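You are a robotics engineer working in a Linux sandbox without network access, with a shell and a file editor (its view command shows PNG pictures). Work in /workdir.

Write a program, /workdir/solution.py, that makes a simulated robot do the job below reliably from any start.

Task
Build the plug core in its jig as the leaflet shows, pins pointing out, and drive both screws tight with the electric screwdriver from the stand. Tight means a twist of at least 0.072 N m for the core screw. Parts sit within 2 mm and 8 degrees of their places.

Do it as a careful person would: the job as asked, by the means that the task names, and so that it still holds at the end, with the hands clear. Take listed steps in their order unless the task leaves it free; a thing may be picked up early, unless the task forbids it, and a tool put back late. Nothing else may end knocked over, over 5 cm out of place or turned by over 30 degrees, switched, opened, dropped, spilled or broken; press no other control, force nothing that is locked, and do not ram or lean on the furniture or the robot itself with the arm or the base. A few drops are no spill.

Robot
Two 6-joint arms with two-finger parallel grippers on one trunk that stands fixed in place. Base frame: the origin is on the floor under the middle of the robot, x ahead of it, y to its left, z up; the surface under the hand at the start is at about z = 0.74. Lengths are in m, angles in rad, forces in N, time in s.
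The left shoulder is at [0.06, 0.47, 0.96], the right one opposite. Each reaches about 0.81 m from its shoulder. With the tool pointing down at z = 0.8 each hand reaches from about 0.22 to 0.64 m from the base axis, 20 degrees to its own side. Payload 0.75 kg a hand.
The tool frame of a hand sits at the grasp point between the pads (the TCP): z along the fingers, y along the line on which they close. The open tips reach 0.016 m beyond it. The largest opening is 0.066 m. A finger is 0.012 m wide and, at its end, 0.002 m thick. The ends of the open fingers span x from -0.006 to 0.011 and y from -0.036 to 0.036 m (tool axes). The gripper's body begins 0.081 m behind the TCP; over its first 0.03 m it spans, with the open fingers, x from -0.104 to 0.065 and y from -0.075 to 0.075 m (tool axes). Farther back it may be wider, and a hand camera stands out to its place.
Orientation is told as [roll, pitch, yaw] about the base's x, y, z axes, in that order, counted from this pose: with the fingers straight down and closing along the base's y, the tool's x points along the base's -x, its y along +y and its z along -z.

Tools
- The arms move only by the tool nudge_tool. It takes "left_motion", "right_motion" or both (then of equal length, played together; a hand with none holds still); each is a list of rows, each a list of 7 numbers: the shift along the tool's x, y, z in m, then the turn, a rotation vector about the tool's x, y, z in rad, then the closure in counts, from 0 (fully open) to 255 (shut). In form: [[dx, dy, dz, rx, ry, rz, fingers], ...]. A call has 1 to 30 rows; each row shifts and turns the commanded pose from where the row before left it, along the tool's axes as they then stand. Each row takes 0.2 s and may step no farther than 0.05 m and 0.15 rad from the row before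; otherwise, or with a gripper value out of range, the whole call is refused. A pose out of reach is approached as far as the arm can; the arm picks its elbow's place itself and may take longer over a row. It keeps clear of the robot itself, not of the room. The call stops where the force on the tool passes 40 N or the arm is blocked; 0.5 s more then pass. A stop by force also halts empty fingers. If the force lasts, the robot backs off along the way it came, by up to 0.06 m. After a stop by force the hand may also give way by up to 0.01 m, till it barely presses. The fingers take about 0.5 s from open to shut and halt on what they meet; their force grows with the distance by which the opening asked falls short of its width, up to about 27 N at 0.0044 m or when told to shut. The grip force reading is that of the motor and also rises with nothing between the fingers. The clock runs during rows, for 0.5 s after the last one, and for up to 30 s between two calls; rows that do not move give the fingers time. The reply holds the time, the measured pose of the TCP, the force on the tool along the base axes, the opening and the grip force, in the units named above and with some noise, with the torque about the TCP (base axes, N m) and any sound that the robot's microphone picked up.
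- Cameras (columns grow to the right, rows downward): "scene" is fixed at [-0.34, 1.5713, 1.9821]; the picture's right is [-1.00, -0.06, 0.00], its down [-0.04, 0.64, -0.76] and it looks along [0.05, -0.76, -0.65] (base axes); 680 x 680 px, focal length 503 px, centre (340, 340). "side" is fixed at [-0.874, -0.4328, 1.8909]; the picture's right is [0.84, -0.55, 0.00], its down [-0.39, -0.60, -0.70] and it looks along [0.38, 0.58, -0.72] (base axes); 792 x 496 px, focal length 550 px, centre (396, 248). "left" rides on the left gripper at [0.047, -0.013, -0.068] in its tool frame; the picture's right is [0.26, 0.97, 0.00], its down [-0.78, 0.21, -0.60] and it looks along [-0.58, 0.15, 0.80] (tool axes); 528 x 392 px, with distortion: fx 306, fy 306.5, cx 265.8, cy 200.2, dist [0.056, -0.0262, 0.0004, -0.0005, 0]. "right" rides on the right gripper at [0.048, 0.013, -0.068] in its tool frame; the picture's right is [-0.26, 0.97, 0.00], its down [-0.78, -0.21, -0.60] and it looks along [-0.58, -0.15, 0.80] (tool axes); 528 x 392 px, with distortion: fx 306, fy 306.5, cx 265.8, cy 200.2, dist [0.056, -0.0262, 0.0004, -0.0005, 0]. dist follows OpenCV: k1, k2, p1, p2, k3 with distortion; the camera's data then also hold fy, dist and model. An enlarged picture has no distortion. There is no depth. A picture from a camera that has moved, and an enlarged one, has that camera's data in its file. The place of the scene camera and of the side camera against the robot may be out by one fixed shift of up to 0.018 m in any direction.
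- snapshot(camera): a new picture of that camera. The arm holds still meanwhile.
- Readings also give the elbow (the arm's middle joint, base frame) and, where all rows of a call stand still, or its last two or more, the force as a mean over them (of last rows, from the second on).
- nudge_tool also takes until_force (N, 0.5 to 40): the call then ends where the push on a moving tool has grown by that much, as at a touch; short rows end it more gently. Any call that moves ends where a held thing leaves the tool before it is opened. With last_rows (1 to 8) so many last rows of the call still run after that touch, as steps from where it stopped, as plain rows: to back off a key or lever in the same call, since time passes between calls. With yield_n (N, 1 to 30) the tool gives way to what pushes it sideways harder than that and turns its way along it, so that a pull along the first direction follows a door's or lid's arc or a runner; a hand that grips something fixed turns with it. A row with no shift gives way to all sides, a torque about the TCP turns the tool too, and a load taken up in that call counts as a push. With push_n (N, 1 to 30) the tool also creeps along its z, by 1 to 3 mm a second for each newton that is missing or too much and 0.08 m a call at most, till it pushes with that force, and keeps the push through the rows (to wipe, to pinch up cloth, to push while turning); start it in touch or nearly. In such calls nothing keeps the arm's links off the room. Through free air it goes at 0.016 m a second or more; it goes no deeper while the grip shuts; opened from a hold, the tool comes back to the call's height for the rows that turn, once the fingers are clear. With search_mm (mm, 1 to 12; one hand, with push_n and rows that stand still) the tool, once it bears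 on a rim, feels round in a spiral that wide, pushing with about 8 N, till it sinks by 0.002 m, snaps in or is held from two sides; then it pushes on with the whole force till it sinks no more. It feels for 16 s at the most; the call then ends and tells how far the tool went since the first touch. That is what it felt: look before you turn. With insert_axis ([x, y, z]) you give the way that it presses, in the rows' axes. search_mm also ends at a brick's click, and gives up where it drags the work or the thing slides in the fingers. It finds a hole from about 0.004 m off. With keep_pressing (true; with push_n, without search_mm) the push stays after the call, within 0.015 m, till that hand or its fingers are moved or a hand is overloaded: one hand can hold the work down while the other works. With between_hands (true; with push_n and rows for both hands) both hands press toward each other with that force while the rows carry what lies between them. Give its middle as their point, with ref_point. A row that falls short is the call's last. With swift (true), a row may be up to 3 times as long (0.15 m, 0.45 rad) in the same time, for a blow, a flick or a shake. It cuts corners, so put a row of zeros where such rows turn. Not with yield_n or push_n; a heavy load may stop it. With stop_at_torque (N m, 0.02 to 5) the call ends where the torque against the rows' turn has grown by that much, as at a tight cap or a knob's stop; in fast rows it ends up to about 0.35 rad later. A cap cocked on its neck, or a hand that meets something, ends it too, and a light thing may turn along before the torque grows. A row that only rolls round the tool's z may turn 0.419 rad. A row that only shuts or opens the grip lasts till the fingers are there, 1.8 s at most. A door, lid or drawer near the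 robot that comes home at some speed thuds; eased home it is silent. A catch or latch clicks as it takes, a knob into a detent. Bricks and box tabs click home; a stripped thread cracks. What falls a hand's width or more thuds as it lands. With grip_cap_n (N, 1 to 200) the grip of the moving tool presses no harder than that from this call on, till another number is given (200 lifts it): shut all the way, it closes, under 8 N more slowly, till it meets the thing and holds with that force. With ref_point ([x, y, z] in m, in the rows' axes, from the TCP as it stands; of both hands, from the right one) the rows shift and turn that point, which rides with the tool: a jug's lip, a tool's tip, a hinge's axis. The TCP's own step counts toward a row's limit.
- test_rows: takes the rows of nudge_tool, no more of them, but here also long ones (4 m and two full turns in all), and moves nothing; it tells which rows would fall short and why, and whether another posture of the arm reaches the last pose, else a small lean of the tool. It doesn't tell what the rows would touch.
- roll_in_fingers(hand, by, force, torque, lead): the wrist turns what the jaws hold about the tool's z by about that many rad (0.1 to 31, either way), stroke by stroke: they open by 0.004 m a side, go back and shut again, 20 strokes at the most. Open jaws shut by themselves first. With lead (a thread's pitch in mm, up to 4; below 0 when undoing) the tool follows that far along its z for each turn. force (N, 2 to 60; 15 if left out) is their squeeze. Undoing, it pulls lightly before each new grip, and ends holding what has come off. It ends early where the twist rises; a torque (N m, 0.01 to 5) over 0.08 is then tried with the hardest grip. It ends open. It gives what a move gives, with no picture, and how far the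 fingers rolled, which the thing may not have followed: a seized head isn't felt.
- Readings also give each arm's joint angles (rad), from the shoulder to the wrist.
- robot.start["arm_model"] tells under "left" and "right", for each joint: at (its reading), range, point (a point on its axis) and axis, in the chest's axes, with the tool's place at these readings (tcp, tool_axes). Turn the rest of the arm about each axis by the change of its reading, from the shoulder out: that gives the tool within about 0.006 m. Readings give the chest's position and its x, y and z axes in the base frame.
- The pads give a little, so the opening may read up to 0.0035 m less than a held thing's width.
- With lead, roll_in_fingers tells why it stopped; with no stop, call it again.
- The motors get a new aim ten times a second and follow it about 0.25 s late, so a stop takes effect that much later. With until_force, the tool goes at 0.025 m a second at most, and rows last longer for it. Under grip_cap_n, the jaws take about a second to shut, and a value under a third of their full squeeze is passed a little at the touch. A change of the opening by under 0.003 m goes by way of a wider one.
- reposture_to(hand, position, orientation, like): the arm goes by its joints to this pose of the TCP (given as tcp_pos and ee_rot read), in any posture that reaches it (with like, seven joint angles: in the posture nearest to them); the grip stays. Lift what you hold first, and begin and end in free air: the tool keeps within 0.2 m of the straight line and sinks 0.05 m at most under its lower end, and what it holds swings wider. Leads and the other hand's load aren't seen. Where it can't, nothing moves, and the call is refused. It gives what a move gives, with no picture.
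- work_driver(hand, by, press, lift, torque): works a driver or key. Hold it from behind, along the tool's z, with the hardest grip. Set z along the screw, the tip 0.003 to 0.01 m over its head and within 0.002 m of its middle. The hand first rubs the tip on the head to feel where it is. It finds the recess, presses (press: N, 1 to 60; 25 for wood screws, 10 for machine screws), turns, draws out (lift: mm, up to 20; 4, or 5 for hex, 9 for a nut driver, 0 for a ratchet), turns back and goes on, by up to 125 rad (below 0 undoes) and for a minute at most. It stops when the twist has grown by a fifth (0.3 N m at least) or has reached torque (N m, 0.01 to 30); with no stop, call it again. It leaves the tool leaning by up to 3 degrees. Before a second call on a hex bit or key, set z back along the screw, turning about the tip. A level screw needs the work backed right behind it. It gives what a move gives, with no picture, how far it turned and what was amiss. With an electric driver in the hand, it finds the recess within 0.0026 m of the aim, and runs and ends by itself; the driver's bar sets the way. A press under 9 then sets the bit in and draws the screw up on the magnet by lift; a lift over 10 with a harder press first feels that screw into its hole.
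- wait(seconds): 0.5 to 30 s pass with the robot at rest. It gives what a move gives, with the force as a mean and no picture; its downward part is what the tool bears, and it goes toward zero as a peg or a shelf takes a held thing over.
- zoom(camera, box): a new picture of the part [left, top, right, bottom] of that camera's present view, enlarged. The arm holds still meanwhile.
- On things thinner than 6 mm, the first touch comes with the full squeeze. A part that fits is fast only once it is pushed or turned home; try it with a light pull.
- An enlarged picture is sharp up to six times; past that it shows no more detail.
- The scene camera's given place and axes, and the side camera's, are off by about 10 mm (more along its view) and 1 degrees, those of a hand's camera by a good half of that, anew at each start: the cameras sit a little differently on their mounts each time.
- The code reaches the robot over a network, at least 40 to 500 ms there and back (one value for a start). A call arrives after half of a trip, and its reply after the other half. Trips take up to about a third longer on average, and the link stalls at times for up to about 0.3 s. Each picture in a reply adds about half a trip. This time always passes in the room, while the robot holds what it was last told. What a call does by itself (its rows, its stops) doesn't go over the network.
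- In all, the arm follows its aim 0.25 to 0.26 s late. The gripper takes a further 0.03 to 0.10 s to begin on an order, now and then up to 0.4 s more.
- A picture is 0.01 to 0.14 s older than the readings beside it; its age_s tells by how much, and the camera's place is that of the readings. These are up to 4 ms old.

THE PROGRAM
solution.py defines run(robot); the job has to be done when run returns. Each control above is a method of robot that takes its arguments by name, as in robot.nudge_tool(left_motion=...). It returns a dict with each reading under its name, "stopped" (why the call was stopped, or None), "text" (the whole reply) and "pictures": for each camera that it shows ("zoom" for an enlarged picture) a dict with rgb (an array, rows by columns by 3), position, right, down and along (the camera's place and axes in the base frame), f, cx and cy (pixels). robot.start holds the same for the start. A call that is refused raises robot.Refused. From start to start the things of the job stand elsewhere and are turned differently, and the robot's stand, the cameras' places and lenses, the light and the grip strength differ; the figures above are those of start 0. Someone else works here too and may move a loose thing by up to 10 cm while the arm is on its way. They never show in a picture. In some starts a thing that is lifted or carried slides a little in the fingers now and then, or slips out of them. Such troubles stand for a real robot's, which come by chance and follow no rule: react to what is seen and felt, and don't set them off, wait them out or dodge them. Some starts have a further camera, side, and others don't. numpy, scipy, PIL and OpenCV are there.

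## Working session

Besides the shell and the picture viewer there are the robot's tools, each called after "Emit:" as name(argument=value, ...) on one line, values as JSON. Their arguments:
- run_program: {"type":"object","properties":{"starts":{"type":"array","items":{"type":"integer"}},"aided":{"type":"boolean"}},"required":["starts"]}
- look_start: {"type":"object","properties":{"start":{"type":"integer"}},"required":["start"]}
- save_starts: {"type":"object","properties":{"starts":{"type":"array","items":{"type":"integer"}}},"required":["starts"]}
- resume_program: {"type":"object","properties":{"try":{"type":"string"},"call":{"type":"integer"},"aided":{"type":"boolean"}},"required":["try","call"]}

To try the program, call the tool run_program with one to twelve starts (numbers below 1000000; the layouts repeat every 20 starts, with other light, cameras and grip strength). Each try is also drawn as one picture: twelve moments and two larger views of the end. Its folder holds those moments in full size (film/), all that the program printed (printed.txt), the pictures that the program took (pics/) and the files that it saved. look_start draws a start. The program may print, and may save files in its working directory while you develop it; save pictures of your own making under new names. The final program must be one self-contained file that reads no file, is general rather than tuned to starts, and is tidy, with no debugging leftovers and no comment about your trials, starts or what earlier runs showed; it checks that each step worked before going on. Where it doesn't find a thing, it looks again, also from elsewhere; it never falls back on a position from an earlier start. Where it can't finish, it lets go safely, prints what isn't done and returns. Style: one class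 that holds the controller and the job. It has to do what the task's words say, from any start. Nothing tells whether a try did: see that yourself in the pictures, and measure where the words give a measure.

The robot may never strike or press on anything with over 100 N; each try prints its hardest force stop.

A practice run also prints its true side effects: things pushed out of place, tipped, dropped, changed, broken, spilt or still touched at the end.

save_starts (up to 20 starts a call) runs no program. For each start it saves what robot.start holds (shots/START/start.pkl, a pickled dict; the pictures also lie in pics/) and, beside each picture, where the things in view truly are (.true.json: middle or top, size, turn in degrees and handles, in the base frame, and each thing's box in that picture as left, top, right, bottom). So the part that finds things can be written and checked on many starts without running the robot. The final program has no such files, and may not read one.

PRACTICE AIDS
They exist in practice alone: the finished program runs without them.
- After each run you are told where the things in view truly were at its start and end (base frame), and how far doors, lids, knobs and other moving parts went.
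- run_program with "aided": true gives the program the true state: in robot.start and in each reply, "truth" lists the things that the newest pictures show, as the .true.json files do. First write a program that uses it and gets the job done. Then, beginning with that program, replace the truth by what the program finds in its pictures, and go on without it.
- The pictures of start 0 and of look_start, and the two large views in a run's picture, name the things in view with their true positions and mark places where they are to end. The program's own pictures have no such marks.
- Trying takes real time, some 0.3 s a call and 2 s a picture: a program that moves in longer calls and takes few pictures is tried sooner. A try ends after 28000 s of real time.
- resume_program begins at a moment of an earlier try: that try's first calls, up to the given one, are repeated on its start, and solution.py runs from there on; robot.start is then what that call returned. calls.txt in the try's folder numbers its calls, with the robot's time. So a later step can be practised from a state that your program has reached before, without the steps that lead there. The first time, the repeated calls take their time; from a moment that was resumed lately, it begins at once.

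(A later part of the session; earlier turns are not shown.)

```bash
cd /workdir && cat src/a_geom.py src/b_shapes.py src/d_arm.py
```

```text
"""Builds the plug core in its jig and drives both screws.

The arms are soft and their readings are off by millimetres and degrees, so every fine move is
steered by the hand's own camera: solid models of the parts are fitted to the edges in its picture.
Lengths are in metres, except that shapes are written down in millimetres.
"""
import itertools

import cv2
import numpy as np
from scipy.spatial.transform import Rotation

MM = 0.001
DEG = np.pi / 180
HANDS = ("left", "right")
TABLE = 0.74
UP = np.array([0.0, 0.0, 1.0])
FINGERS_DOWN = np.diag([-1.0, 1.0, -1.0])


# ---------------------------------------------------------------- poses

def frame(rotation=None, position=(0, 0, 0)):
    pose = np.eye(4)
    if rotation is not None:
        pose[:3, :3] = rotation
    pose[:3, 3] = position
    return pose


def inverse(pose):
    return frame(pose[:3, :3].T, -pose[:3, :3].T @ pose[:3, 3])


def about_y(angle):
    c, s = np.cos(angle), np.sin(angle)
    return np.array([[c, 0, s], [0, 1, 0], [-s, 0, c]])


def about_z(angle):
    c, s = np.cos(angle), np.sin(angle)
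    return np.array([[c, -s, 0], [s, c, 0], [0, 0, 1]])


def turn(vector):
    return Rotation.from_rotvec(vector).as_matrix()


def turn_vector(rotation):
    return Rotation.from_matrix(rotation).as_rotvec()


def apply(pose, points):
    return np.asarray(points) @ pose[:3, :3].T + pose[:3, 3]


def shifted(pose, shift):
    return frame(pose[:3, :3], pose[:3, 3] + shift)


def moved(pose, step):
    """The pose after a shift and a turn (six numbers) along its own axes."""
    return pose @ frame(turn(step[3:]), step[:3])


def step_between(start, end):
    """The six numbers by which `moved` leads from start to end."""
    change = inverse(start) @ end
    return np.r_[change[:3, 3], turn_vector(change[:3, :3])]


def yaw_of(pose):
    return np.arctan2(pose[1, 0], pose[0, 0])


def wrapped(angle):
    return (angle + np.pi) % (2 * np.pi) - np.pi


def length(vector):
    return np.linalg.norm(vector, axis=-1)


def unit(vector):
    return vector / np.maximum(length(vector), 1e-12)[..., None]


def facing(point, side=(1, 0, 0)):
    """A pose at a point of the camera's frame, with its z along the line of sight and its y toward `side`."""
    across = unit(np.cross(side, point))
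    return frame(np.c_[across, np.cross(unit(point), across), unit(point)], point)


def lattice(xs, ys, zs):
    return np.array(list(itertools.product(xs, ys, zs)), float)


def spread(x, y, z, roll, pitch, yaw):
    """Six standard deviations of a pose, given in millimetres and degrees."""
    return np.array([x * MM, y * MM, z * MM, roll * DEG, pitch * DEG, yaw * DEG])


# ---------------------------------------------------------------- solids

def arc(radius, start=0, end=360, centre=(0, 0), count=24):
    angles = np.linspace(start, end, count, endpoint=end - start != 360) * DEG
    return np.c_[np.cos(angles), np.sin(angles)] * radius + centre


def box(x0, x1, y0, y1, radius=0):
    if not radius:
        return np.array([(x1, y1), (x0, y1), (x0, y0), (x1, y0)], float)
    corners = box(x0 + radius, x1 - radius, y0 + radius, y1 - radius)
    return np.vstack([arc(radius, 90 * k, 90 * k + 90, c, 5) for k, c in enumerate(corners)])


def keyhole(radius, nose, half_width):
    angle = np.arcsin(half_width / radius) / DEG
    return np.vstack([arc(radius, angle, 360 - angle, count=36), (nose, -half_width), (nose, half_width)])


def inset(outline, distance):
    inward = unit(np.roll(outline, -1, 0) - outline)[:, ::-1] * (-1, 1)
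    before = np.roll(inward, 1, 0)
    return outline + distance * (inward + before) / (1 + np.sum(inward * before, 1))[:, None]


def prism(outline, z0, z1, colour, top=None, pockets=(), wall=None, trust=(1, 1, 0.3), pose=None, bevel=0):
    """Faces and edges of an upright solid with an anticlockwise outline.

    `top` is the upper outline where it differs, a pocket is (outline, height of its floor, shade),
    and `trust` weighs the upper, upright and lower edges as evidence in a picture.
    """
    pose = np.eye(4) if pose is None else pose
    colour = np.array(colour, float)
    wall = 0.6 * colour if wall is None else np.array(wall, float)
    axis = pose[:3, 2]
    faces, edges = [], []

    def ring(points, z):
        return apply(pose, np.c_[points, np.full(len(points), z)] * MM)

    def add_walls(rings, shades, weights):
        count = len(rings[0])
        bands = [unit(np.cross(np.roll(high, -1, 0) - low, high - np.roll(low, -1, 0)))
                 for low, high in zip(rings, rings[1:])]
        normals = [[-axis] * count, *bands, [axis] * count]
        for (k, low), i in itertools.product(enumerate(rings), range(count)):
            j = (i + 1) % count
            edges.append((low[i], low[j], normals[k][i], normals[k + 1][i], weights[2 * (2 * k < len(rings))]))
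            if k < len(bands):
                high = rings[k + 1]
                faces.append(([np.array([low[i], low[j], high[j], high[i]])], bands[k][i], shades[k]))
                edges.append((low[i], high[i], bands[k][i - 1], bands[k][i], weights[1]))

    rings, shades = [ring(outline, z0 + bevel), ring(outline if top is None else top, z1 - bevel)], [wall]
    if bevel:
        rings, shades = [ring(inset(outline, bevel), z0), *rings, ring(inset(outline, bevel), z1)], [wall, wall, colour]
    add_walls(rings, shades, trust)
    lid = [rings[-1]]
    for rim, floor, shade in pockets:
        lid.append(ring(rim[::-1], z1))
        add_walls([ring(rim[::-1], floor), lid[-1]], [shade * colour], (trust[0], 0, 0))
        faces.append(([ring(rim, floor)], axis, shade * colour))
    faces += [(lid, axis, colour), (rings[:1], -axis, wall)]
    return faces, [edge for edge in edges if edge[4] > 0]


def solid(*prisms):
    """Several prisms as one model, in arrays."""
    faces = [face for part in prisms for face in part[0]]
    edges = [edge for part in prisms for edge in part[1]]
    loops, count = [], 0
    for face in faces:
        ends = count + np.cumsum([0] + [len(loop) for loop in face[0]])
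        loops.append([slice(a, b) for a, b in zip(ends, ends[1:])])
        count = ends[-1]
    model = {"points": np.vstack([loop for face in faces for loop in face[0]]), "loops": loops,
             "centre": np.array([face[0][0].mean(0) for face in faces]),
             "normal": np.array([face[1] for face in faces]),
             "colour": np.array([face[2] for face in faces])}
    for k, key in enumerate(("start", "end", "one side", "other side", "trust")):
        model[key] = np.array([edge[k] for edge in edges])
    return model


# ---------------------------------------------------------------- the things of the job

GREEN, BLUE, ORANGE, RED = (62, 110, 88), (60, 105, 220), (225, 100, 55), (205, 45, 40)
BLACK, GREY, STEEL, PALE = (45, 45, 46), (112, 118, 126), (175, 180, 182), (205, 208, 200)
IVORY, BRASS, CHROME = (245, 242, 220), (225, 195, 105), (130, 134, 136)

JIG_FLOOR, SHELL_FLANGE, SHELL_TOP, SLOT_FLOOR, STAND_TOP = 12.0, 8.0, 12.0, 4.0, 70.0
SCREW_HOLE, SCREW_LENGTH, SCREW_TRAVEL = 16.5, 21.0, 4.6
FOOTPRINTS = {"shell": (50, 50), "fork": (22, 4), "divider": (26, 3), "cutout": (8, 12), "carrier": (11, 17),
              "cover": (50, 50), "screw": (5, 5)}
POCKETS = {"first fork": (-52, 22), "second fork": (0, 22), "divider": (54, 22), "cutout": (-62, -22),
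           "carrier": (-22, -22), "first screw": (32, -22), "second screw": (64, -22)}


def kind_of(name):
    return name.split()[-1]


def at(x, y, z):
    return frame(None, np.array([x, y, z]) * MM)


def jig_shape():
    rear = np.vstack([(-14.1, 31.1), box(-36.2, 0, -31.1, 31.1, 5)[5:15], (-14.1, -31.1),
                      arc(25.6, 236.5, 123.5, count=14)])
    corners = box(0, 46.3, -31.1, 31.1, 5)
    front = np.vstack([(14.1, -31.1), corners[15:], corners[:5], (14.1, 31.1), arc(25.6, 56.5, 29.3, count=4),
                       (35.6, 12.5), (35.6, -12.5), arc(25.6, -29.3, -56.5, count=4)])
    return solid(prism(box(-62, 62, -46, 46, 5), 0, JIG_FLOOR, STEEL, wall=GREEN, trust=(0.5, 0, 0)),
                 *[prism(pad, JIG_FLOOR, JIG_FLOOR + 6, IVORY, trust=(1, 0, 0)) for pad in (rear, front)])


def holder_shape():
    pockets = []
    for name, place in POCKETS.items():
        x, y = np.array(FOOTPRINTS[kind_of(name)]) / 2 + 0.8
        pockets.append(((arc(x, count=16) if kind_of(name) == "screw" else box(-x, x, -y, y)) + place, SLOT_FLOOR, 0.5))
    return solid(prism(box(-82, 82, -41.85, 41.85, 7.8), 0, 10, ORANGE, wall=0.4 * np.array(ORANGE), pockets=pockets))


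def shell_prisms():
    slots = [box(-5.45, 17.35, 4.25, 9.3), box(-5.45, 17.35, -9.3, -4.25), box(-7.95, 18.85, -2.05, 2.05),
             box(-18.4, -9.7, -6.35, 6.35), box(20.65, 32.4, -8.9, 8.9),
             arc(2.75, centre=(0, SCREW_HOLE), count=16), arc(2.75, centre=(0, -SCREW_HOLE), count=16)]
    return [prism(keyhole(25, 35, 12), 0, SHELL_FLANGE, 0.75 * np.array(GREY)),
            prism(keyhole(22, 35, 12), SHELL_FLANGE, SHELL_TOP, GREY, wall=0.5 * np.array(GREY),
                  pockets=[(slot, SLOT_FLOOR, 0.3) for slot in slots], trust=(1, 1, 0))]


def cover_prisms(pose=None):
    holes = [(arc(2.95, centre=(0, y), count=16), 14.5, 0.3) for y in (SCREW_HOLE, -SCREW_HOLE)]
    return [prism(arc(25, 30, 330, count=36), 0, 14, GREY, trust=(0, 1, 0.3), pose=pose),
            prism(keyhole(25, 32.9, 11.1), 14, 16, GREY, pockets=holes, pose=pose)]


def fork_shape():
    prongs = [prism(box(x, x + 7.9, -2, 2), 10, 16, BRASS, trust=(0.6, 0.3, 0), bevel=0.5) for x in (-11, 3.1)]
    return solid(prism(box(-11, 11, -2, 2), 0, 11.2, BRASS, trust=(0.6, 0.6, 1), bevel=0.4), *prongs)


def carrier_prisms(pose=None):
    pins = [prism(box(5.5, 23.5, y - 0.75, y + 0.75), 7, 13, PALE, trust=(1, 0, 0), pose=pose) for y in (-6.35, 6.35)]
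    return [prism(box(-5.5, 5.5, -8.5, 8.5), 0, 16, 1.3 * np.array(BLACK), pose=pose, bevel=0.6), *pins]


def screw_prisms(pose=None):
    return [prism(arc(2.5, count=16), 0, 16, BLACK, wall=BLACK, pose=pose),
            prism(arc(4.3), 16, SCREW_LENGTH, BLACK, wall=BLACK, trust=(1, 1, 1), pose=pose)]


def core_shape():
    return solid(*shell_prisms(), *carrier_prisms(at(26.5, 0, SLOT_FLOOR)), *cover_prisms(at(0, 0, SHELL_FLANGE)),
                 *screw_prisms(at(0, SCREW_HOLE, 7.4)), *screw_prisms(at(0, -SCREW_HOLE, 7.4)))


def driver_shape():
    chrome, plastic = {"wall": CHROME, "trust": (1, 1, 1)}, {"wall": BLACK, "trust": (1, 1, 1)}
    return solid(prism(arc(0.85, count=12), 0, 5.5, CHROME, top=arc(2.9, count=12), **chrome),
                 prism(arc(2.9, count=12), 5.5, 23, CHROME, **chrome),
                 prism(arc(3.35, count=12), 23, 86, CHROME, wall=CHROME, trust=(0, 0.5, 0)),
                 prism(arc(7), 86, 94, BLACK, top=arc(13.8), **plastic),
                 prism(arc(13.8), 94, 117, BLACK, **plastic),
                 prism(box(-21, 21, -21, 21, 6), 116, 220, BLACK, bevel=2.8, **plastic),
                 prism(box(-4, 4, -30, -13), 99, 107, RED, wall=RED, trust=(0.3, 0.3, 0.3)))


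def finger_section(z, opening, side):
    """The outline of one finger at the height z of the tool's frame."""
    x0, x1, inner, outer = (np.interp(z, (-81, -50, -30, 15.5), row) for row in
                            ((-30, -23.1, -16.3, -0.8), (22, 22.2, 18.2, 9.1), (4, 5, 4.4, 0.2), (28, 28, 21.7, 1.7)))
    return box(x0, x1, *sorted(side * (opening / 2 + y) for y in (inner, outer)))


def fingers_shape(opening):
    return solid(*[prism(finger_section(z0, opening, side), z0, z1, BLACK, top=finger_section(z1, opening, side),
                         wall=BLACK, trust=(trust, trust, 0))
                   for side in (1, -1) for z0, z1, trust in ((-30, 15.5, 1), (-50, -30, 0), (-70, -50, 0))])


SHAPES = {
    "jig": jig_shape(), "holder": holder_shape(), "fork": fork_shape(), "driver": driver_shape(), "core": core_shape(),
    "shell": solid(*shell_prisms()), "cover": solid(*cover_prisms()),
    "carrier": solid(*carrier_prisms()), "screw": solid(*screw_prisms()),
    "divider": solid(prism(box(-13, 13, -1.5, 1.5), 0, 16, 1.3 * np.array(BLACK), bevel=0.5)),
    "cutout": solid(prism(box(-3.85, 3.85, -5.85, 5.85), 0, 16, IVORY, wall=0.7 * np.array(IVORY), trust=(1, 1, 1),
                          bevel=0.35)),
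    "tray": solid(prism(box(-105, 105, -55, 55, 12), 0, 14, BLUE, pockets=[(box(-99, 99, -49, 49, 9), 4, 0.95)])),
    "stand": solid(prism(box(-52, 52, -35.4, 35.4), 0, STAND_TOP, PALE, wall=0.72 * np.array(PALE),
                         pockets=[(arc(5.3, count=16), 6, 0.3)], trust=(1, 1, 0.5)),
                   prism(box(-72, 72, -10, 10), 0, 5, STEEL, trust=(0, 0, 0))),
    "leaflet": solid(prism(box(-210, 210, 0, 193), 0, 265, PALE, top=box(-210, 210, 130, 140), wall=PALE)),
}


def size_of(name):
    return np.ptp(SHAPES[kind_of(name)]["points"], axis=0).max()


# ---------------------------------------------------------------- the arms

UPPER_ARM, FOREARM, HAND = 0.30594, 0.30, 0.19974
SHOULDERS = {"left": np.array([0.06, 0.47, 0.96]), "right": np.array([0.06, -0.47, 0.96])}
STRAIGHTEST = 0.3
LOWEST = np.array([-2.0, -1.2, STRAIGHTEST + 0.05, -2.9, 0.25, -2.9])
HIGHEST = np.array([2.0, 1.38, 2.6, 2.9, 2.1, 2.9])
PLAY = np.array([4.5, 11.0, 4.5, 2.5, 1.0, 3.0]) * 0.001
PLAY_PER_NEWTON = np.array([0, 1.8, 0, 0, 0, 0]) * 0.001
STIFFNESS = np.array([90.0, 265.0, 227.0, 90.0, 90.0, 15.0])
TIP = np.array([4.2, 0.0, 15.5]) * MM
PLATFORM_TOP, PLATFORM_EDGE = 0.834, 180


def forward(hand, joints):
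    """The tool's pose for the angles of waist, shoulder, elbow and the three wrist joints."""
    upper_arm = about_z(joints[0]) @ about_y(joints[1])
    forearm = upper_arm @ about_y(joints[2])
    tool = forearm @ about_z(joints[3]) @ about_y(joints[4]) @ about_z(joints[5])
    return frame(tool, SHOULDERS[hand] + UPPER_ARM * upper_arm[:, 2] + FOREARM * forearm[:, 2] + HAND * tool[:, 2])


def backward(hand, poses):
    """Joint angles for one or many poses of the tool; the arm points at those out of reach."""
    wrist = poses[..., :3, 3] - HAND * poses[..., :3, 2] - SHOULDERS[hand]
    span = length(wrist)
    waist = np.arctan2(wrist[..., 1], wrist[..., 0])
    elbow = np.arccos(np.clip((span ** 2 - UPPER_ARM ** 2 - FOREARM ** 2) / (2 * UPPER_ARM * FOREARM), -1, 1))
    elbow = np.maximum(elbow, STRAIGHTEST)
    shoulder = (np.arccos(wrist[..., 2] / span)
                - np.arctan2(FOREARM * np.sin(elbow), UPPER_ARM + FOREARM * np.cos(elbow)))
    forearm = Rotation.from_euler("ZY", np.stack([waist, shoulder + elbow], -1)).as_matrix()
    rest = forearm.swapaxes(-1, -2) @ poses[..., :3, :3]
    return np.stack([waist, shoulder, elbow, np.arctan2(rest[..., 1, 2], rest[..., 0, 2]),
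                     np.arccos(np.clip(rest[..., 2, 2], -1, 1)), np.arctan2(rest[..., 2, 1], -rest[..., 2, 0])], -1)


def arm_jacobian(hand, joints, point):
    """How a point of the tool shifts and the tool turns (base axes) per radian of each joint."""
    rotation, pivot, axes, pivots = np.eye(3), SHOULDERS[hand], [], []
    for angle, axis, link in zip(joints, (2, 1, 1, 2, 1, 2), (0, UPPER_ARM, FOREARM, 0, 0, HAND)):
        rotation = rotation @ (about_z if axis == 2 else about_y)(angle)
        axes.append(rotation[:, axis])
        pivots.append(pivot)
        pivot = pivot + link * rotation[:, 2]
    return np.hstack([np.cross(axes, pivot + rotation @ point - pivots), axes]).T


def gap_between(pose, goal, point):
    return np.r_[apply(goal, point) - apply(pose, point), turn_vector(goal[:3, :3] @ pose[:3, :3].T)]


def sag(hand, joints, load=0.0):
    """By how much the joints rest off their aim under the arm's own weight and a load (N) at the fingertips."""
    weight = np.array([0, 10.5, 8.5, 7.0, 7.0, 7.0])
    torques = weight * arm_jacobian(hand, joints, (-0.015, 0, -0.11))[2] + load * arm_jacobian(hand, joints, TIP)[2]
    return -torques / STIFFNESS


def joint_errors(joints, errors):
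    """What the joint readings lack: a constant for each, and the bending of shoulder and elbow."""
    forearm = FOREARM * np.sin(joints[..., 1] + joints[..., 2])
    levers = np.stack([UPPER_ARM * np.sin(joints[..., 1]) + forearm, forearm], -1)
    return errors[:6] + levers * errors[6:8] @ np.eye(6)[1:3]


def true_pose(hand, joints, errors):
    """The tool's pose given the errors of the joints, of the hand's mounting, and a shift for the rest."""
    return shifted(moved(forward(hand, joints + joint_errors(joints, errors)), errors[8:14]), errors[14:])


def strain(joints, slack=0.0):
    """A cost that rises near the ends of the joints' ranges and is infinite beyond them."""
    room = np.minimum(joints - LOWEST, HIGHEST - joints)
    return np.where(room.min(-1) > -min(slack, 0.05), 2 * np.sum(np.maximum(1 - room / 0.3, 0) ** 2, -1), np.inf)


def wrist_turn(name, start, end):
    """The cost of turning the wrist between two postures; the driver must not be swung over."""
    return (end - start) ** 2 @ (0, 0, 0, 1 if name == "driver" else 0.02, 0, 0.01)


def hand_pose(tip, heading, pitch):
    """The tool with its fingertips at a point; with pitch they lean away from the camera's side."""
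    rotation = about_z(heading) @ about_y(-pitch) @ FINGERS_DOWN
    return frame(rotation, tip - rotation @ TIP)


def raised(pose, height):
    return shifted(pose, height * UP)


def hand_points(opening):
    """Points on the fingertips, the fingers and the rest of the hand, in the tool's frame."""
    def fingers(heights):
        rims = [np.c_[finger_section(z, opening, side), [z] * 4] for z in heights for side in (1, -1)]
        return np.vstack([(rim * k + np.roll(rim, 1, 0) * (3 - k)) / 3 for rim in rims for k in range(3)])

    rail = lattice((-30, -5, 20), np.linspace(-75, 75, 9), (-81, -105))
    bracket = lattice((-104, -85, -65, -45), (-22, 0, 22), (-96, -120))
    camera = lattice((35, 62), (-28, -9, 9, 28), (-62, -95))
    wrist = np.vstack([np.c_[arc(35, count=8), [z] * 8] for z in range(-220, -110, 20)])
    return [points * MM for points in (fingers((15.5, 13, 10.5, 8, 5.5, 3)), fingers(range(-72, 1, 9)),
                                       np.vstack([rail, bracket, camera, wrist]))]


def forearm_points(hand, joints):
    """Points along the underside of the forearm, for many postures."""
    waist, shoulder, forearm = joints[:, :1], joints[:, 1:2], joints[:, 1:2] + joints[:, 2:3]
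    along = np.linspace(0, FOREARM, 12)
    out = UPPER_ARM * np.sin(shoulder) + along * np.sin(forearm)
    up = UPPER_ARM * np.cos(shoulder) + along * np.cos(forearm) - 0.035
    return np.concatenate([np.stack([out * np.cos(waist) - side * np.sin(waist),
                                     out * np.sin(waist) + side * np.cos(waist), up], -1)
                           for side in (-0.03, 0, 0.03)], 1) + SHOULDERS[hand]


# ---------------------------------------------------------------- room to move

def height_maps(bodies):
    """Heights over the bench in cells of a millimetre, widened by 0, 3, 10 and 22 cells."""
    above = frame(np.diag([1.0, -1.0, -1.0]), (0.45, 0, TABLE + 200))
    sheet = {"rgb": np.zeros((1600, 900, 0)), "f": 200 / MM, "centre": np.array([450.0, 800.0])}
    nearness = render(sheet, [dict(body, pose=inverse(above) @ body["pose"]) for body in bodies], GREEN)[1]
    heights = np.maximum(above[2, 3] - 1 / np.maximum(nearness, 1e-3), TABLE).astype(np.float32)
    heights[:, :PLATFORM_EDGE] = PLATFORM_TOP
    return [cv2.dilate(heights, np.ones((2 * cells + 1,) * 2, np.uint8)) for cells in (0, 3, 10, 22)]


def height_under(heights, points):
    columns = np.clip(np.rint(points[..., 0] / MM).astype(int), 0, heights.shape[1] - 1)
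    rows = np.clip(np.rint(800 - points[..., 1] / MM).astype(int), 0, heights.shape[0] - 1)
    return heights[rows, columns]


def headroom(heights, poses, points):
    """For each pose, how far the lowest of the points that it carries is above what lies under it."""
    placed = points @ poses[:, :3, :3].swapaxes(1, 2) + poses[:, None, :3, 3]
    return np.min(placed[..., 2] - height_under(heights, placed), 1)


# ---------------------------------------------------------------- ways to lie and to be held

ALIKE_AFTER = {"fork": 180, "divider": 180, "cutout": 180, "screw": 30, "tray": 180, "stand": 180}
SIDES = [(0, 0), (90, 0), (-90, 0), (180, 0), (0, -90), (0, 90)]
RESTS = {"fork": SIDES[:2] + SIDES[3:5], "divider": SIDES[:2], "carrier": SIDES[:5], "cutout": SIDES[:2] + SIDES[5:],
         "screw": [(83.6, 0), (180, 0)], "driver": SIDES[1:3] + SIDES[4:]}
PAD = TIP - 5 * MM * UP
TIP_CORNERS = TIP + np.array([(-5, 0, 0), (5, 0, 0)]) * MM


def symmetries(kind):
    """The moves after which a thing is the same as before."""
    flips = [np.eye(4)] + [frame(turn((np.pi, 0, 0)), 16 * MM * UP)] * (kind in ("divider", "cutout"))
    return [frame(about_z(angle * DEG)) @ flip for flip in flips for angle in range(0, 360, ALIKE_AFTER.get(kind, 360))]


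def laid_down(kind, rotation):
    """The thing in that attitude on a floor at z = 0, with its middle over the origin."""
    points = SHAPES[kind]["points"] @ rotation.T
    return frame(rotation, -np.r_[points.mean(0)[:2], points[:, 2].min()])


def laid_flat(pose, rest, floor):
    """The pose nearest to the given one in which a thing has that attitude on a floor of that height."""
    on_floor = pose @ inverse(rest)
    return frame(about_z(yaw_of(on_floor)), (*on_floor[:2, 3], floor)) @ rest


def resting_poses(kind):
    return [laid_down(kind, turn(np.r_[tilt, 0] * DEG)) for tilt in RESTS.get(kind, SIDES[:1])]


def leaning_poses(kind):
    """Attitudes some 25 degrees apart in which a thing may have come to lean against something."""
    steepest = 31 if size_of(kind) > 0.04 else 91 if kind in ("divider", "cutout") else 166
    sides = {"screw": 1, "fork": 180, "divider": 180, "cutout": 180}.get(kind, 360)
    return [laid_down(kind, turn((tilt * DEG, 0, 0)) @ about_z(side * DEG)) for tilt in range(15, steepest, 25)
            for side in np.arange(0, sides, min(60, 25 / np.sin(tilt * DEG)))]


def skewed(angle):
    """A sideways lean of the hand about its pads, in degrees; a part follows it when the fingers shut."""
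    return frame(turn((angle * DEG, 0, 0)), PAD) @ frame(None, -PAD)


def grips(across, width, cost, middle, leans, *levels):
    """Ways to pinch a thing along `across`, with the pads at `middle` (mm): the tool's pose, width and cost.

    A level is a direction that may be up, and how high the fingertips then are over the middle;
    the hand leans from the first such direction by each of the angles given.
    """
    up, ways = levels[0][0], []
    for side, lean in itertools.product((1, -1), leans):
        back = turn(lean * DEG * across) @ up
        rotation = np.c_[np.cross(back, side * across), side * across, -back]
        corners = (TIP_CORNERS - PAD) @ rotation.T
        pad = np.array(middle) * MM + sum((level * MM - min(corners @ way)) * way for way, level in levels)
        camera_low = rotation[:, 0] @ up < 0 and len(levels) == 1
        ways.append((frame(rotation, pad - rotation @ PAD), width, cost + (lean / (25 if camera_low else 40)) ** 2))
    return ways


def block_grips(size, middle, costs):
    """Grips on a block that has any side up, and those by which it can be tipped over onto the next side."""
    def level(up, depth):
        half = abs(up @ size) / 2
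        return up, max(half - depth, 0.8 - half)

    ways = []
    for across, width, cost in zip(np.eye(3), size, costs):
        for up in [turn(angle * DEG * across).round() @ np.roll(across, 1) for angle in range(0, 360, 90)]:
            if cost is None:
                break
            ways += grips(across, width, cost, middle, range(-48, 49, 6 if up[2] else 16), level(up, 8))
            ways += grips(across, width, cost + 2, middle, range(-48, 49, 8) if up[2] else (), level(up, 5.5))
            ways += grips(across, width, cost + 1, middle, range(36, 55, 3),
                          level(up, 10.5), level(np.cross(across, up), 10.5))
    return ways


def round_grips(width, height, closings, cost):
    """Grips on an upright round thing; `cost` rises with the turn away from closing along its y."""
    return [way for closing in closings
            for way in grips(about_z(closing * DEG)[:, 0], width, cost[0] + cost[1] * abs(closing - 90),
                             (0, 0, height), range(-48, 49, 6), (UP, 0))]


def grip_table():
    ways = {kind: block_grips((*FOOTPRINTS[kind], 16), (0, 0, 8), costs) for kind, costs in
            (("fork", (0, 3, 2)), ("divider", (0, 3, 1)), ("cutout", (1, 0, 1)), ("carrier", (None, 0, 0)))}
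    ways["screw"] = (block_grips((8.6, 8.6, 11), (0, 0, 15.5), (0, None, None))
                     + round_grips(8.6, 13, range(30, 180, 30), (0, 0)))
    ways["shell"] = (round_grips(50, 2.5, (80, 90, 100), (0, 0.02)) + round_grips(50, 4.7, range(40, 141, 10), (1.5, 0))
                     + grips(np.eye(3)[1], 24, 2, (29, 0, 4.7), range(-48, 49, 6), (UP, 0)))
    ways["cover"] = round_grips(50, 7, range(40, 141, 10), (0, 0.01)) + round_grips(50, 11, (60, 90, 120), (2, 0))
    ways["core"] = ways["shell"] + round_grips(50, 13, range(40, 141, 10), (3, 0.01))
    ways["driver"] = [(hand_pose(0.135 * UP, heading * DEG, pitch * DEG), 42, abs(pitch + 72) / 30 + heading % 180 / 9)
                      for heading in range(0, 360, 90) for pitch in range(-90, -64, 5)]
    return {kind: dict(zip(("pose", "width", "cost"), map(np.array, zip(*rows)))) for kind, rows in ways.items()}


GRIPS = grip_table()
```

```bash
cd /workdir && sed -n 1,330p src/e_job.py
```

```text
# ---------------------------------------------------------------- the job

# The leaflet's steps in their order: each part, what it goes into, and where.
SEATS = {
    "shell": ("jig", at(0, 0, JIG_FLOOR)),
    "first fork": ("shell", at(5.95, 6.78, SLOT_FLOOR)),
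    "second fork": ("shell", at(5.95, -6.78, SLOT_FLOOR)),
    "divider": ("shell", at(5.45, 0, SLOT_FLOOR)),
    "cutout": ("shell", at(-14.05, 0, SLOT_FLOOR)),
    "carrier": ("shell", at(26.5, 0, SLOT_FLOOR)),
    "cover": ("shell", at(0, 0, SHELL_FLANGE)),
    "first screw": ("cover", at(0, SCREW_HOLE, 4)),
    "second screw": ("cover", at(0, -SCREW_HOLE, 4)),
}
STEPS = tuple(SEATS)
# Once it is screwed shut, a core that has left its jig is put back as a whole.
SEATS["core"] = SEATS["shell"]
SEAT_DEPTHS = {"shell": 6, "fork": 8, "divider": 8, "cutout": 8, "carrier": 8, "cover": 4, "screw": 12, "core": 6}
GUIDED = 4
ENTRY_TILTS = {"shell": (1.5, 1.5), "fork": (9, 3.5), "divider": (10, 3), "cutout": (5, 6), "carrier": (4, 5),
               "cover": (-1, -1), "screw": (5, 5), "core": (1.5, 1.5)}
SCREWS = ("first screw", "second screw")
DRIVER_SOCKET = at(0, 0, 6)
DRIVER_TURNS = np.array([0, 15, -15, 45, -45, 90, -90, 135, -135, 180])
DRIVER_WEIGHT, DRIVING_PRESS = 2.5, 16.0
COLOURS = {"holder": "orange", "tray": "blue", "stand": "pale", "jig": "pale", "shell": "grey", "cover": "grey",
           "cutout": "pale", "fork": "brass", "divider": "black", "carrier": "black", "screw": "black",
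           "driver": "black", "core": "grey"}
BOLTED = ("stand", "jig")
FIXTURES = ("holder", "tray", *BOLTED)
NAMES = (*FIXTURES, *SEATS, "driver", "leaflet")

ARM_DOUBT = np.r_[np.array([1.2, 1.2, 1.5, 2.5, 2.5, 2.5]) * DEG, 0.02, 0.02, spread(1.5, 1.5, 1.5, 0.5, 0.5, 0.5),
                  np.full(3, 1.0 * MM)]
FAR, CLOSE = spread(15, 15, 10, 3, 3, 4), spread(5, 5, 2, 0.2, 0.2, 3)
SEATED, UNPROVEN = spread(0.5, 0.5, 0.003, 0.01, 0.01, 2), spread(0.4, 0.4, 2, 2, 2, 3)
THREADED, LOOSE = spread(0.25, 0.25, 3, 0.01, 0.01, 0.01), spread(3, 3, 0.15, 3, 3, 6)
HELD, HELD_DRIVER = spread(1.5, 0.3, 0.15, 0.4, 3, 1.5), spread(3, 0.3, 3, 0.3, 3, 0.5)
PINCHED, MEASURED = spread(0.2, 0.2, 0.01, 0.02, 0.02, 1.5), np.full(6, 1e-6)
LYING, LEANING = spread(1.5, 1.5, 0.3, 2, 2, 6), spread(1.5, 1.5, 0.3, 5, 5, 9)
POCKETED, TOTTERING = spread(0.7, 0.7, 0.1, 0.5, 0.5, 2.5), spread(0.7, 0.7, 0.3, 12, 12, 0.01)
TOUCH, BUMP = 3.0, 14.0
HOVER = 0.035
DETOUR = 8.0
OPEN = 66.0


def worth(guess):
    """How well pictures bear out a guess at a part's pose; lying flat is likelier than leaning."""
    return evidence(guess["bodies"]) * (0.7 if guess["rest"] is None else 1)


class PlugCoreJob:
    """The controller of both arms and the job that they do.

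    A step that goes wrong but can be tried again raises InterruptedError; RuntimeError ends the job.
    """

    def __init__(self, robot):
        self.robot = robot
        self.joints, self.aim, self.mount, self.nominal_mount = {}, {}, {}, {}
        self.bias = {hand: np.zeros(6) for hand in HANDS}
        self.lean = {hand: np.zeros(6) for hand in HANDS}
        self.closure = {hand: 0 for hand in HANDS}
        self.load = {hand: 0.0 for hand in HANDS}
        self.parked = set()
        self.take(robot.start)
        # One Kalman filter holds the errors of both arms and the places of all free-standing things.
        sizes = [len(ARM_DOUBT)] * 2 + [4] * len(NAMES)
        self.slots = dict(zip(HANDS + NAMES, np.split(np.arange(sum(sizes)), np.cumsum(sizes))))
        self.estimate = np.zeros(sum(sizes))
        self.covariance = np.diag(np.r_[ARM_DOUBT, ARM_DOUBT, np.zeros(4 * len(NAMES))] ** 2)
        # What bears each thing (None if it stands free), its pose on that, and the socket's pose if it is in one.
        self.base, self.local, self.socket = {}, {}, {}
        self.done, self.loose, self.last_seen = set(), list(SCREWS), {}
        self.large_parts = ("shell", "cover")
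        self.overviews = []
        self.setbacks, self.chance = 0, np.random.default_rng(0)

    # ------------------------------------------------------------ where things are

    def tool(self, hand):
        return true_pose(hand, self.joints[hand], self.estimate[self.slots[hand]])

    def camera(self, hand):
        return self.tool(hand) @ self.mount[hand]

    def joints_for(self, hand, poses):
        """The readings at which the tool truly has one or many poses."""
        errors = self.estimate[self.slots[hand]]
        joints = backward(hand, frame(None, -errors[14:]) @ poses @ inverse(moved(np.eye(4), errors[8:14])))
        return joints - joint_errors(joints - joint_errors(joints, errors), errors)

    def pose_of(self, name, estimate=None):
        if name in HANDS:
            return self.tool(name)
        if self.base[name]:
            return self.pose_of(self.base[name]) @ self.local[name]
        place = (self.estimate if estimate is None else estimate)[self.slots[name]]
        return frame(about_z(place[3]), place[:3]) @ self.local[name]

    def stack_under(self, name):
        """The thing and all that bears it, from the bottom up."""
        return [*self.stack_under(self.base[name]), name] if self.base.get(name) else [name]

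    def note_standing(self, name, pose, doubt=0.1, height_doubt=0.3 * MM):
        self.base[name], self.local[name], self.socket[name] = None, frame(pose[:3, :3]), None
        self.restart(self.slots[name], np.r_[pose[:3, 3], 0], [doubt, doubt, height_doubt, 10 * doubt])

    def restart(self, slot, values, doubts):
        self.estimate[slot] = values
        self.covariance[slot, :] = self.covariance[:, slot] = 0
        self.covariance[slot, slot] = np.square(doubts)

    def note_carried(self, name, base, pose):
        self.base[name], self.local[name], self.socket[name] = base, inverse(self.pose_of(base)) @ pose, None

    def note_seated(self, name, base, socket):
        self.base[name], self.local[name], self.socket[name] = base, socket, socket

    def forget(self, name):
        self.last_seen[name] = self.middle_of(name)
        for other in [other for other in self.base if name in self.stack_under(other)]:
            del self.base[other]

    def learn(self, hand, name, seen, doubt):
        """Corrects the arm's errors and the thing's place by the pose in which the camera saw it."""
        def surprise(estimate):
            camera = true_pose(hand, self.joints[hand], estimate[self.slots[hand]]) @ self.mount[hand]
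            return step_between(seen, inverse(camera) @ self.pose_of(name, estimate) @ inverse(self.local[name]))

        slot = self.slots[name]
        if name not in BOLTED:
            self.covariance[slot, slot] += np.square([1 * MM, 1 * MM, 0, 1 * DEG])
        along_sight = np.r_[0.004 * seen[:3, 3] @ seen[:3, :3], 0, 0, 0]
        noise = 9 * doubt + np.diag(spread(0.15, 0.15, 0.15, 0.4, 0.4, 0.3) ** 2) + np.outer(along_sight, along_sight)
        estimate, slopes = self.estimate, np.zeros((6, len(self.estimate)))
        for first in (True, False, False):
            gap = surprise(estimate)
            for index in np.r_[self.slots[hand], slot]:
                slopes[:, index] = (surprise(estimate + 1e-5 * (np.arange(len(estimate)) == index)) - gap) / 1e-5
            if first:
                self.oddness = gap @ np.linalg.solve(slopes @ self.covariance @ slopes.T + noise, gap)
                if self.oddness > 25 and name not in BOLTED:
                    self.covariance[slot, slot] += np.square([30 * MM, 30 * MM, 0, 20 * DEG])
            gain = self.covariance @ slopes.T @ np.linalg.inv(slopes @ self.covariance @ slopes.T + noise)
            estimate = self.estimate - gain @ (gap + slopes @ (self.estimate - estimate))
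        self.estimate, self.covariance = estimate, self.covariance - gain @ slopes @ self.covariance
        self.covariance = (self.covariance + self.covariance.T) / 2

    # ------------------------------------------------------------ moving

    def take(self, reply):
        self.reading = reply
        for hand in HANDS:
            rotation = Rotation.from_euler("xyz", reply[hand + "_ee_rot"]).as_matrix() @ FINGERS_DOWN
            self.joints[hand] = backward(hand, frame(rotation, reply[hand + "_tcp_pos"]))

    def opening(self, hand):
        return self.reading[hand + "_width"] / MM

    def force(self, hand):
        """What pushes on the tool, the weight of what it carries aside."""
        felt = self.reading.get(hand + "_mean force", self.reading[hand + "_contact_force"])
        return np.array(felt) + UP * self.weight_in(hand)

    def weight_in(self, hand):
        return DRIVER_WEIGHT * (self.base.get("driver") == hand)

    def aim_for(self, hand, joints):
        """The aim at which the joints, friction aside, come to rest at those angles."""
        return joints - sag(hand, joints, self.load[hand] + self.weight_in(hand)) + self.bias[hand]

    def reset_aim(self, hand):
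        """Makes the commanded pose known, without moving far."""
        self.aim[hand] = self.aim_for(hand, self.joints[hand])
        self.lean[hand] = np.zeros(6)
        pose = forward(hand, self.aim[hand])
        angles = Rotation.from_matrix(pose[:3, :3] @ FINGERS_DOWN).as_euler("xyz")
        self.take(self.robot.reposture_to(hand=hand, position=pose[:3, 3].tolist(), orientation=angles.tolist()))

    def send(self, hand, aims):
        """Commands the joints' aims row by row."""
        rows = []
        for aim in aims:
            for count in itertools.count(2):
                poses = [forward(hand, joints) for joints in np.linspace(self.aim[hand], aim, count)]
                steps = np.array([step_between(*pair) for pair in zip(poses, poses[1:])])
                if length(steps[:, :3]).max() < 0.047 and length(steps[:, 3:]).max() < 0.145:
                    break
            rows += [step + [self.closure[hand]] for step in steps.tolist()]
            self.aim[hand] = aim
        for first in range(0, len(rows), 30):
            self.take(self.robot.nudge_tool(**{hand + "_motion": rows[first:first + 30]}))
            reason = self.reading["stopped"]
            if reason:
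                self.load[hand] = 0
                self.reset_aim(hand)
                raise InterruptedError(reason)

    def steer(self, hand, route, free=True, extra=0.0):
        """Leads the joints along a route, aiming far enough ahead to overcome their friction.

        In free air, what the joints still lack afterwards is added to later aims.
        """
        here, lean, aims = self.joints[hand], self.lean[hand], []
        play = PLAY + PLAY_PER_NEWTON * self.weight_in(hand)
        for joints in route:
            share = np.clip((joints - here) / (0.0006, 0.001, 0.002, 0.002, 0.002, 0.004), -1, 1)
            here, lean = joints, share * play + (1 - abs(share)) * lean
            aims.append(self.aim_for(hand, joints) + lean)
        self.send(hand, np.array(aims) + extra)
        ahead = here + lean - self.joints[hand]
        self.lean[hand] = np.clip(ahead, -play, play)
        if free and length(self.force(hand) * (0.4, 0.4, 1)) < TOUCH + 0.5:
            change = (ahead - self.lean[hand]) * (0.7, 0.7, 0.6, 0.4, 0.25, 0.4)
            self.bias[hand] = np.clip(self.bias[hand] + change, -0.025, 0.025)

    def approach(self, hand, goal, point=TIP, tolerance=0.7 * MM, tries=6, stride=8 * MM):
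        """Brings a point of the tool straight to its goal, correcting by the readings on the way."""
        start = self.tool(hand)
        way = gap_between(start, goal, point)
        count = int(length(way[:3]) / stride) + 1
        for k in range(1, count + tries):
            share = min(k / count, 1)
            rotation = turn(share * way[3:]) @ start[:3, :3]
            target = frame(rotation, apply(start, point) + share * way[:3] - rotation @ point)
            self.steer(hand, [self.joints_toward(hand, target, point)])
            if length(self.force(hand)) > BUMP:
                self.relax(hand)
                raise InterruptedError("the hand has met something")
            gap = gap_between(self.tool(hand), goal, point)
            if k >= count and length(gap[:3] * (1, 1, 0.7)) < tolerance and length(gap[3:]) < 20 * tolerance:
                break

    def lower(self, hand, goal, point=TIP, stride=2 * MM, touch=TOUCH):
        """Lets a point of the tool down till it is at its goal or something bears it."""
        def left():
            return -gap_between(self.tool(hand), goal, point)[2]

        weight = self.load[hand]
        for _ in range(int(left() / stride) + 6):
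            before = left()
            if before < 0.7 * MM or self.force(hand)[2] > touch:
                break
            self.steer(hand, [self.joints_toward(hand, raised(goal, max(before - stride, 0)), point)], False)
            self.load[hand] -= 1.0 * (before - left() < 0.3 * MM)
        self.load[hand] = weight

    def press(self, hand, joints, force, rows=1):
        """Holds the joints at those angles while the hand presses straight down with a force."""
        self.lean[hand], self.load[hand] = np.zeros(6), -force
        self.send(hand, [self.aim_for(hand, joints)] * rows)

    def relax(self, hand):
        """Takes the push off the joints, so that the arm stays put when the fingers open or shut."""
        self.press(hand, self.joints[hand], 0.0)

    def joints_toward(self, hand, goal, point):
        """Joints that put the point at its goal, sparing the sticky big joints where the wrist can do it."""
        gap = gap_between(self.tool(hand), goal, point)
        if length(gap[:3]) > 4 * MM or length(gap[3:]) > 3 * DEG:
            return self.joints_for(hand, goal)
        weights = 1 / spread(0.2, 0.2, 0.4, 0.6, 0.6, 0.6)
        slopes = arm_jacobian(hand, self.joints[hand], point) * weights[:, None]
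        reluctance = np.array([0.006, 0.006, 0.003, 0.02, 0.02, 0.05]) ** -2
        return self.joints[hand] + np.linalg.solve(slopes.T @ slopes + np.diag(reluctance), slopes.T @ (gap * weights))

    def set_fingers(self, hand, opening):
        self.closure[hand] = int(round(255 * (1 - np.clip(opening / OPEN, 0, 1))))
        self.send(hand, [self.aim[hand]])

    def obstacles(self, *ignored):
        return height_maps([{"model": SHAPES[kind_of(name)], "pose": self.pose_of(name)}
                            for name, base in self.base.items() if name not in ignored and base not in HANDS])

    def clearance(self, hand, poses, opening, maps):
        """For each pose of the tool, the height to spare under hand and forearm."""
        spare = [headroom(heights, poses, points) - margin * MM
                 for heights, points, margin in zip(maps, hand_points(opening), (0.6, 2, 7))]
        forearm = forearm_points(hand, backward(hand, poses))
        return np.min([*spare, np.min(forearm[..., 2] - height_under(maps[-1], forearm), 1)], 0)

    def route_to(self, hand, goal):
        """Joint angles, row by row, that lift the hand over what stands between it and the goal."""
        start, maps = self.tool(hand), self.obstacles()
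        errors = self.estimate[self.slots[hand]]
        load = [apply(self.local[name], SHAPES[kind_of(name)]["points"][::4])
                for name, base in self.base.items() if base == hand]
        best = (-np.inf, None)
        for rise, pull in sorted(itertools.product((0, 0.03, 0.06, 0.1, 0.15, 0.21, 0.28), (0, 0.05, 0.11)), key=sum):
            level = min(start[2, 3], goal[2, 3]) + rise
            up, down = (self.joints_for(hand, np.array([raised(pose, share * max(level - pose[2, 3], 0))
                                                        for share in (0, 0.33, 0.67, 1)])) for pose in (start, goal))
            middle = forward(hand, (up[-1] + down[-1]) / 2)
            middle = backward(hand, shifted(middle, pull * unit((SHOULDERS[hand] - middle[:3, 3]) * (1, 0.3, 0))))
            corners = np.vstack([up, np.r_[middle[:3], (up[-1, 3:] + down[-1, 3:]) / 2], down[::-1]])
            corners[1:-1] = np.clip(corners[1:-1], LOWEST - 0.1, HIGHEST + 0.03)
            effort = np.r_[0, np.cumsum(length(np.diff(corners, axis=0) / (0.07, 0.07, 0.12, 0.14, 0.14, 0.14)))]
            eased = np.sin(np.linspace(0, np.pi / 2, int(1.3 * effort[-1]) + 4)[1:]) ** 2 * effort[-1]
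            route, probes = (np.stack([np.interp(marks, effort, column) for column in corners.T], 1)
                             for marks in (eased, np.arange(0, effort[-1] + 0.2, 0.2)))
            poses = np.array([true_pose(hand, joints, errors) for joints in probes])
            tight, wide = (np.min([self.clearance(hand, poses, self.opening(hand), maps[k:])]
                                  + [headroom(maps[2 * k], poses, points) for points in load], 0) for k in (0, 1))
            from_ends = np.min([length(poses[:, :3, 3] - end[:3, 3]) + 0.1 * length(poses[:, :3, 0] - end[:3, 0])
                                for end in (start, goal)], 0)
            score = (10 * np.minimum(tight - min(tight[0], 0), 0).min()
                     + np.minimum(wide - 0.012, 0)[from_ends > 0.03].sum() / 100)
            best = max(best, (score, route), key=lambda option: option[0])
            if score == 0:
                break
        return best[1]

    def travel(self, hand, goal):
        other = HANDS[hand == "left"]
        if other not in self.parked and other not in self.base.values():
            self.park(other)
        self.parked.discard(hand)
        self.restart(self.slots[hand][14:], 0, ARM_DOUBT[14:])
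        route = self.route_to(hand, goal)
        self.steer(hand, [*route, route[-1]])

    def park(self, hand):
        self.steer(hand, self.route_to(hand, hand_pose((0.3, SHOULDERS[hand][1] * 1.12, 1.03), 0, 0)))
        self.parked.add(hand)

    # ------------------------------------------------------------ looking

    def picture(self, hand, centre=None, radius=0.0):
```

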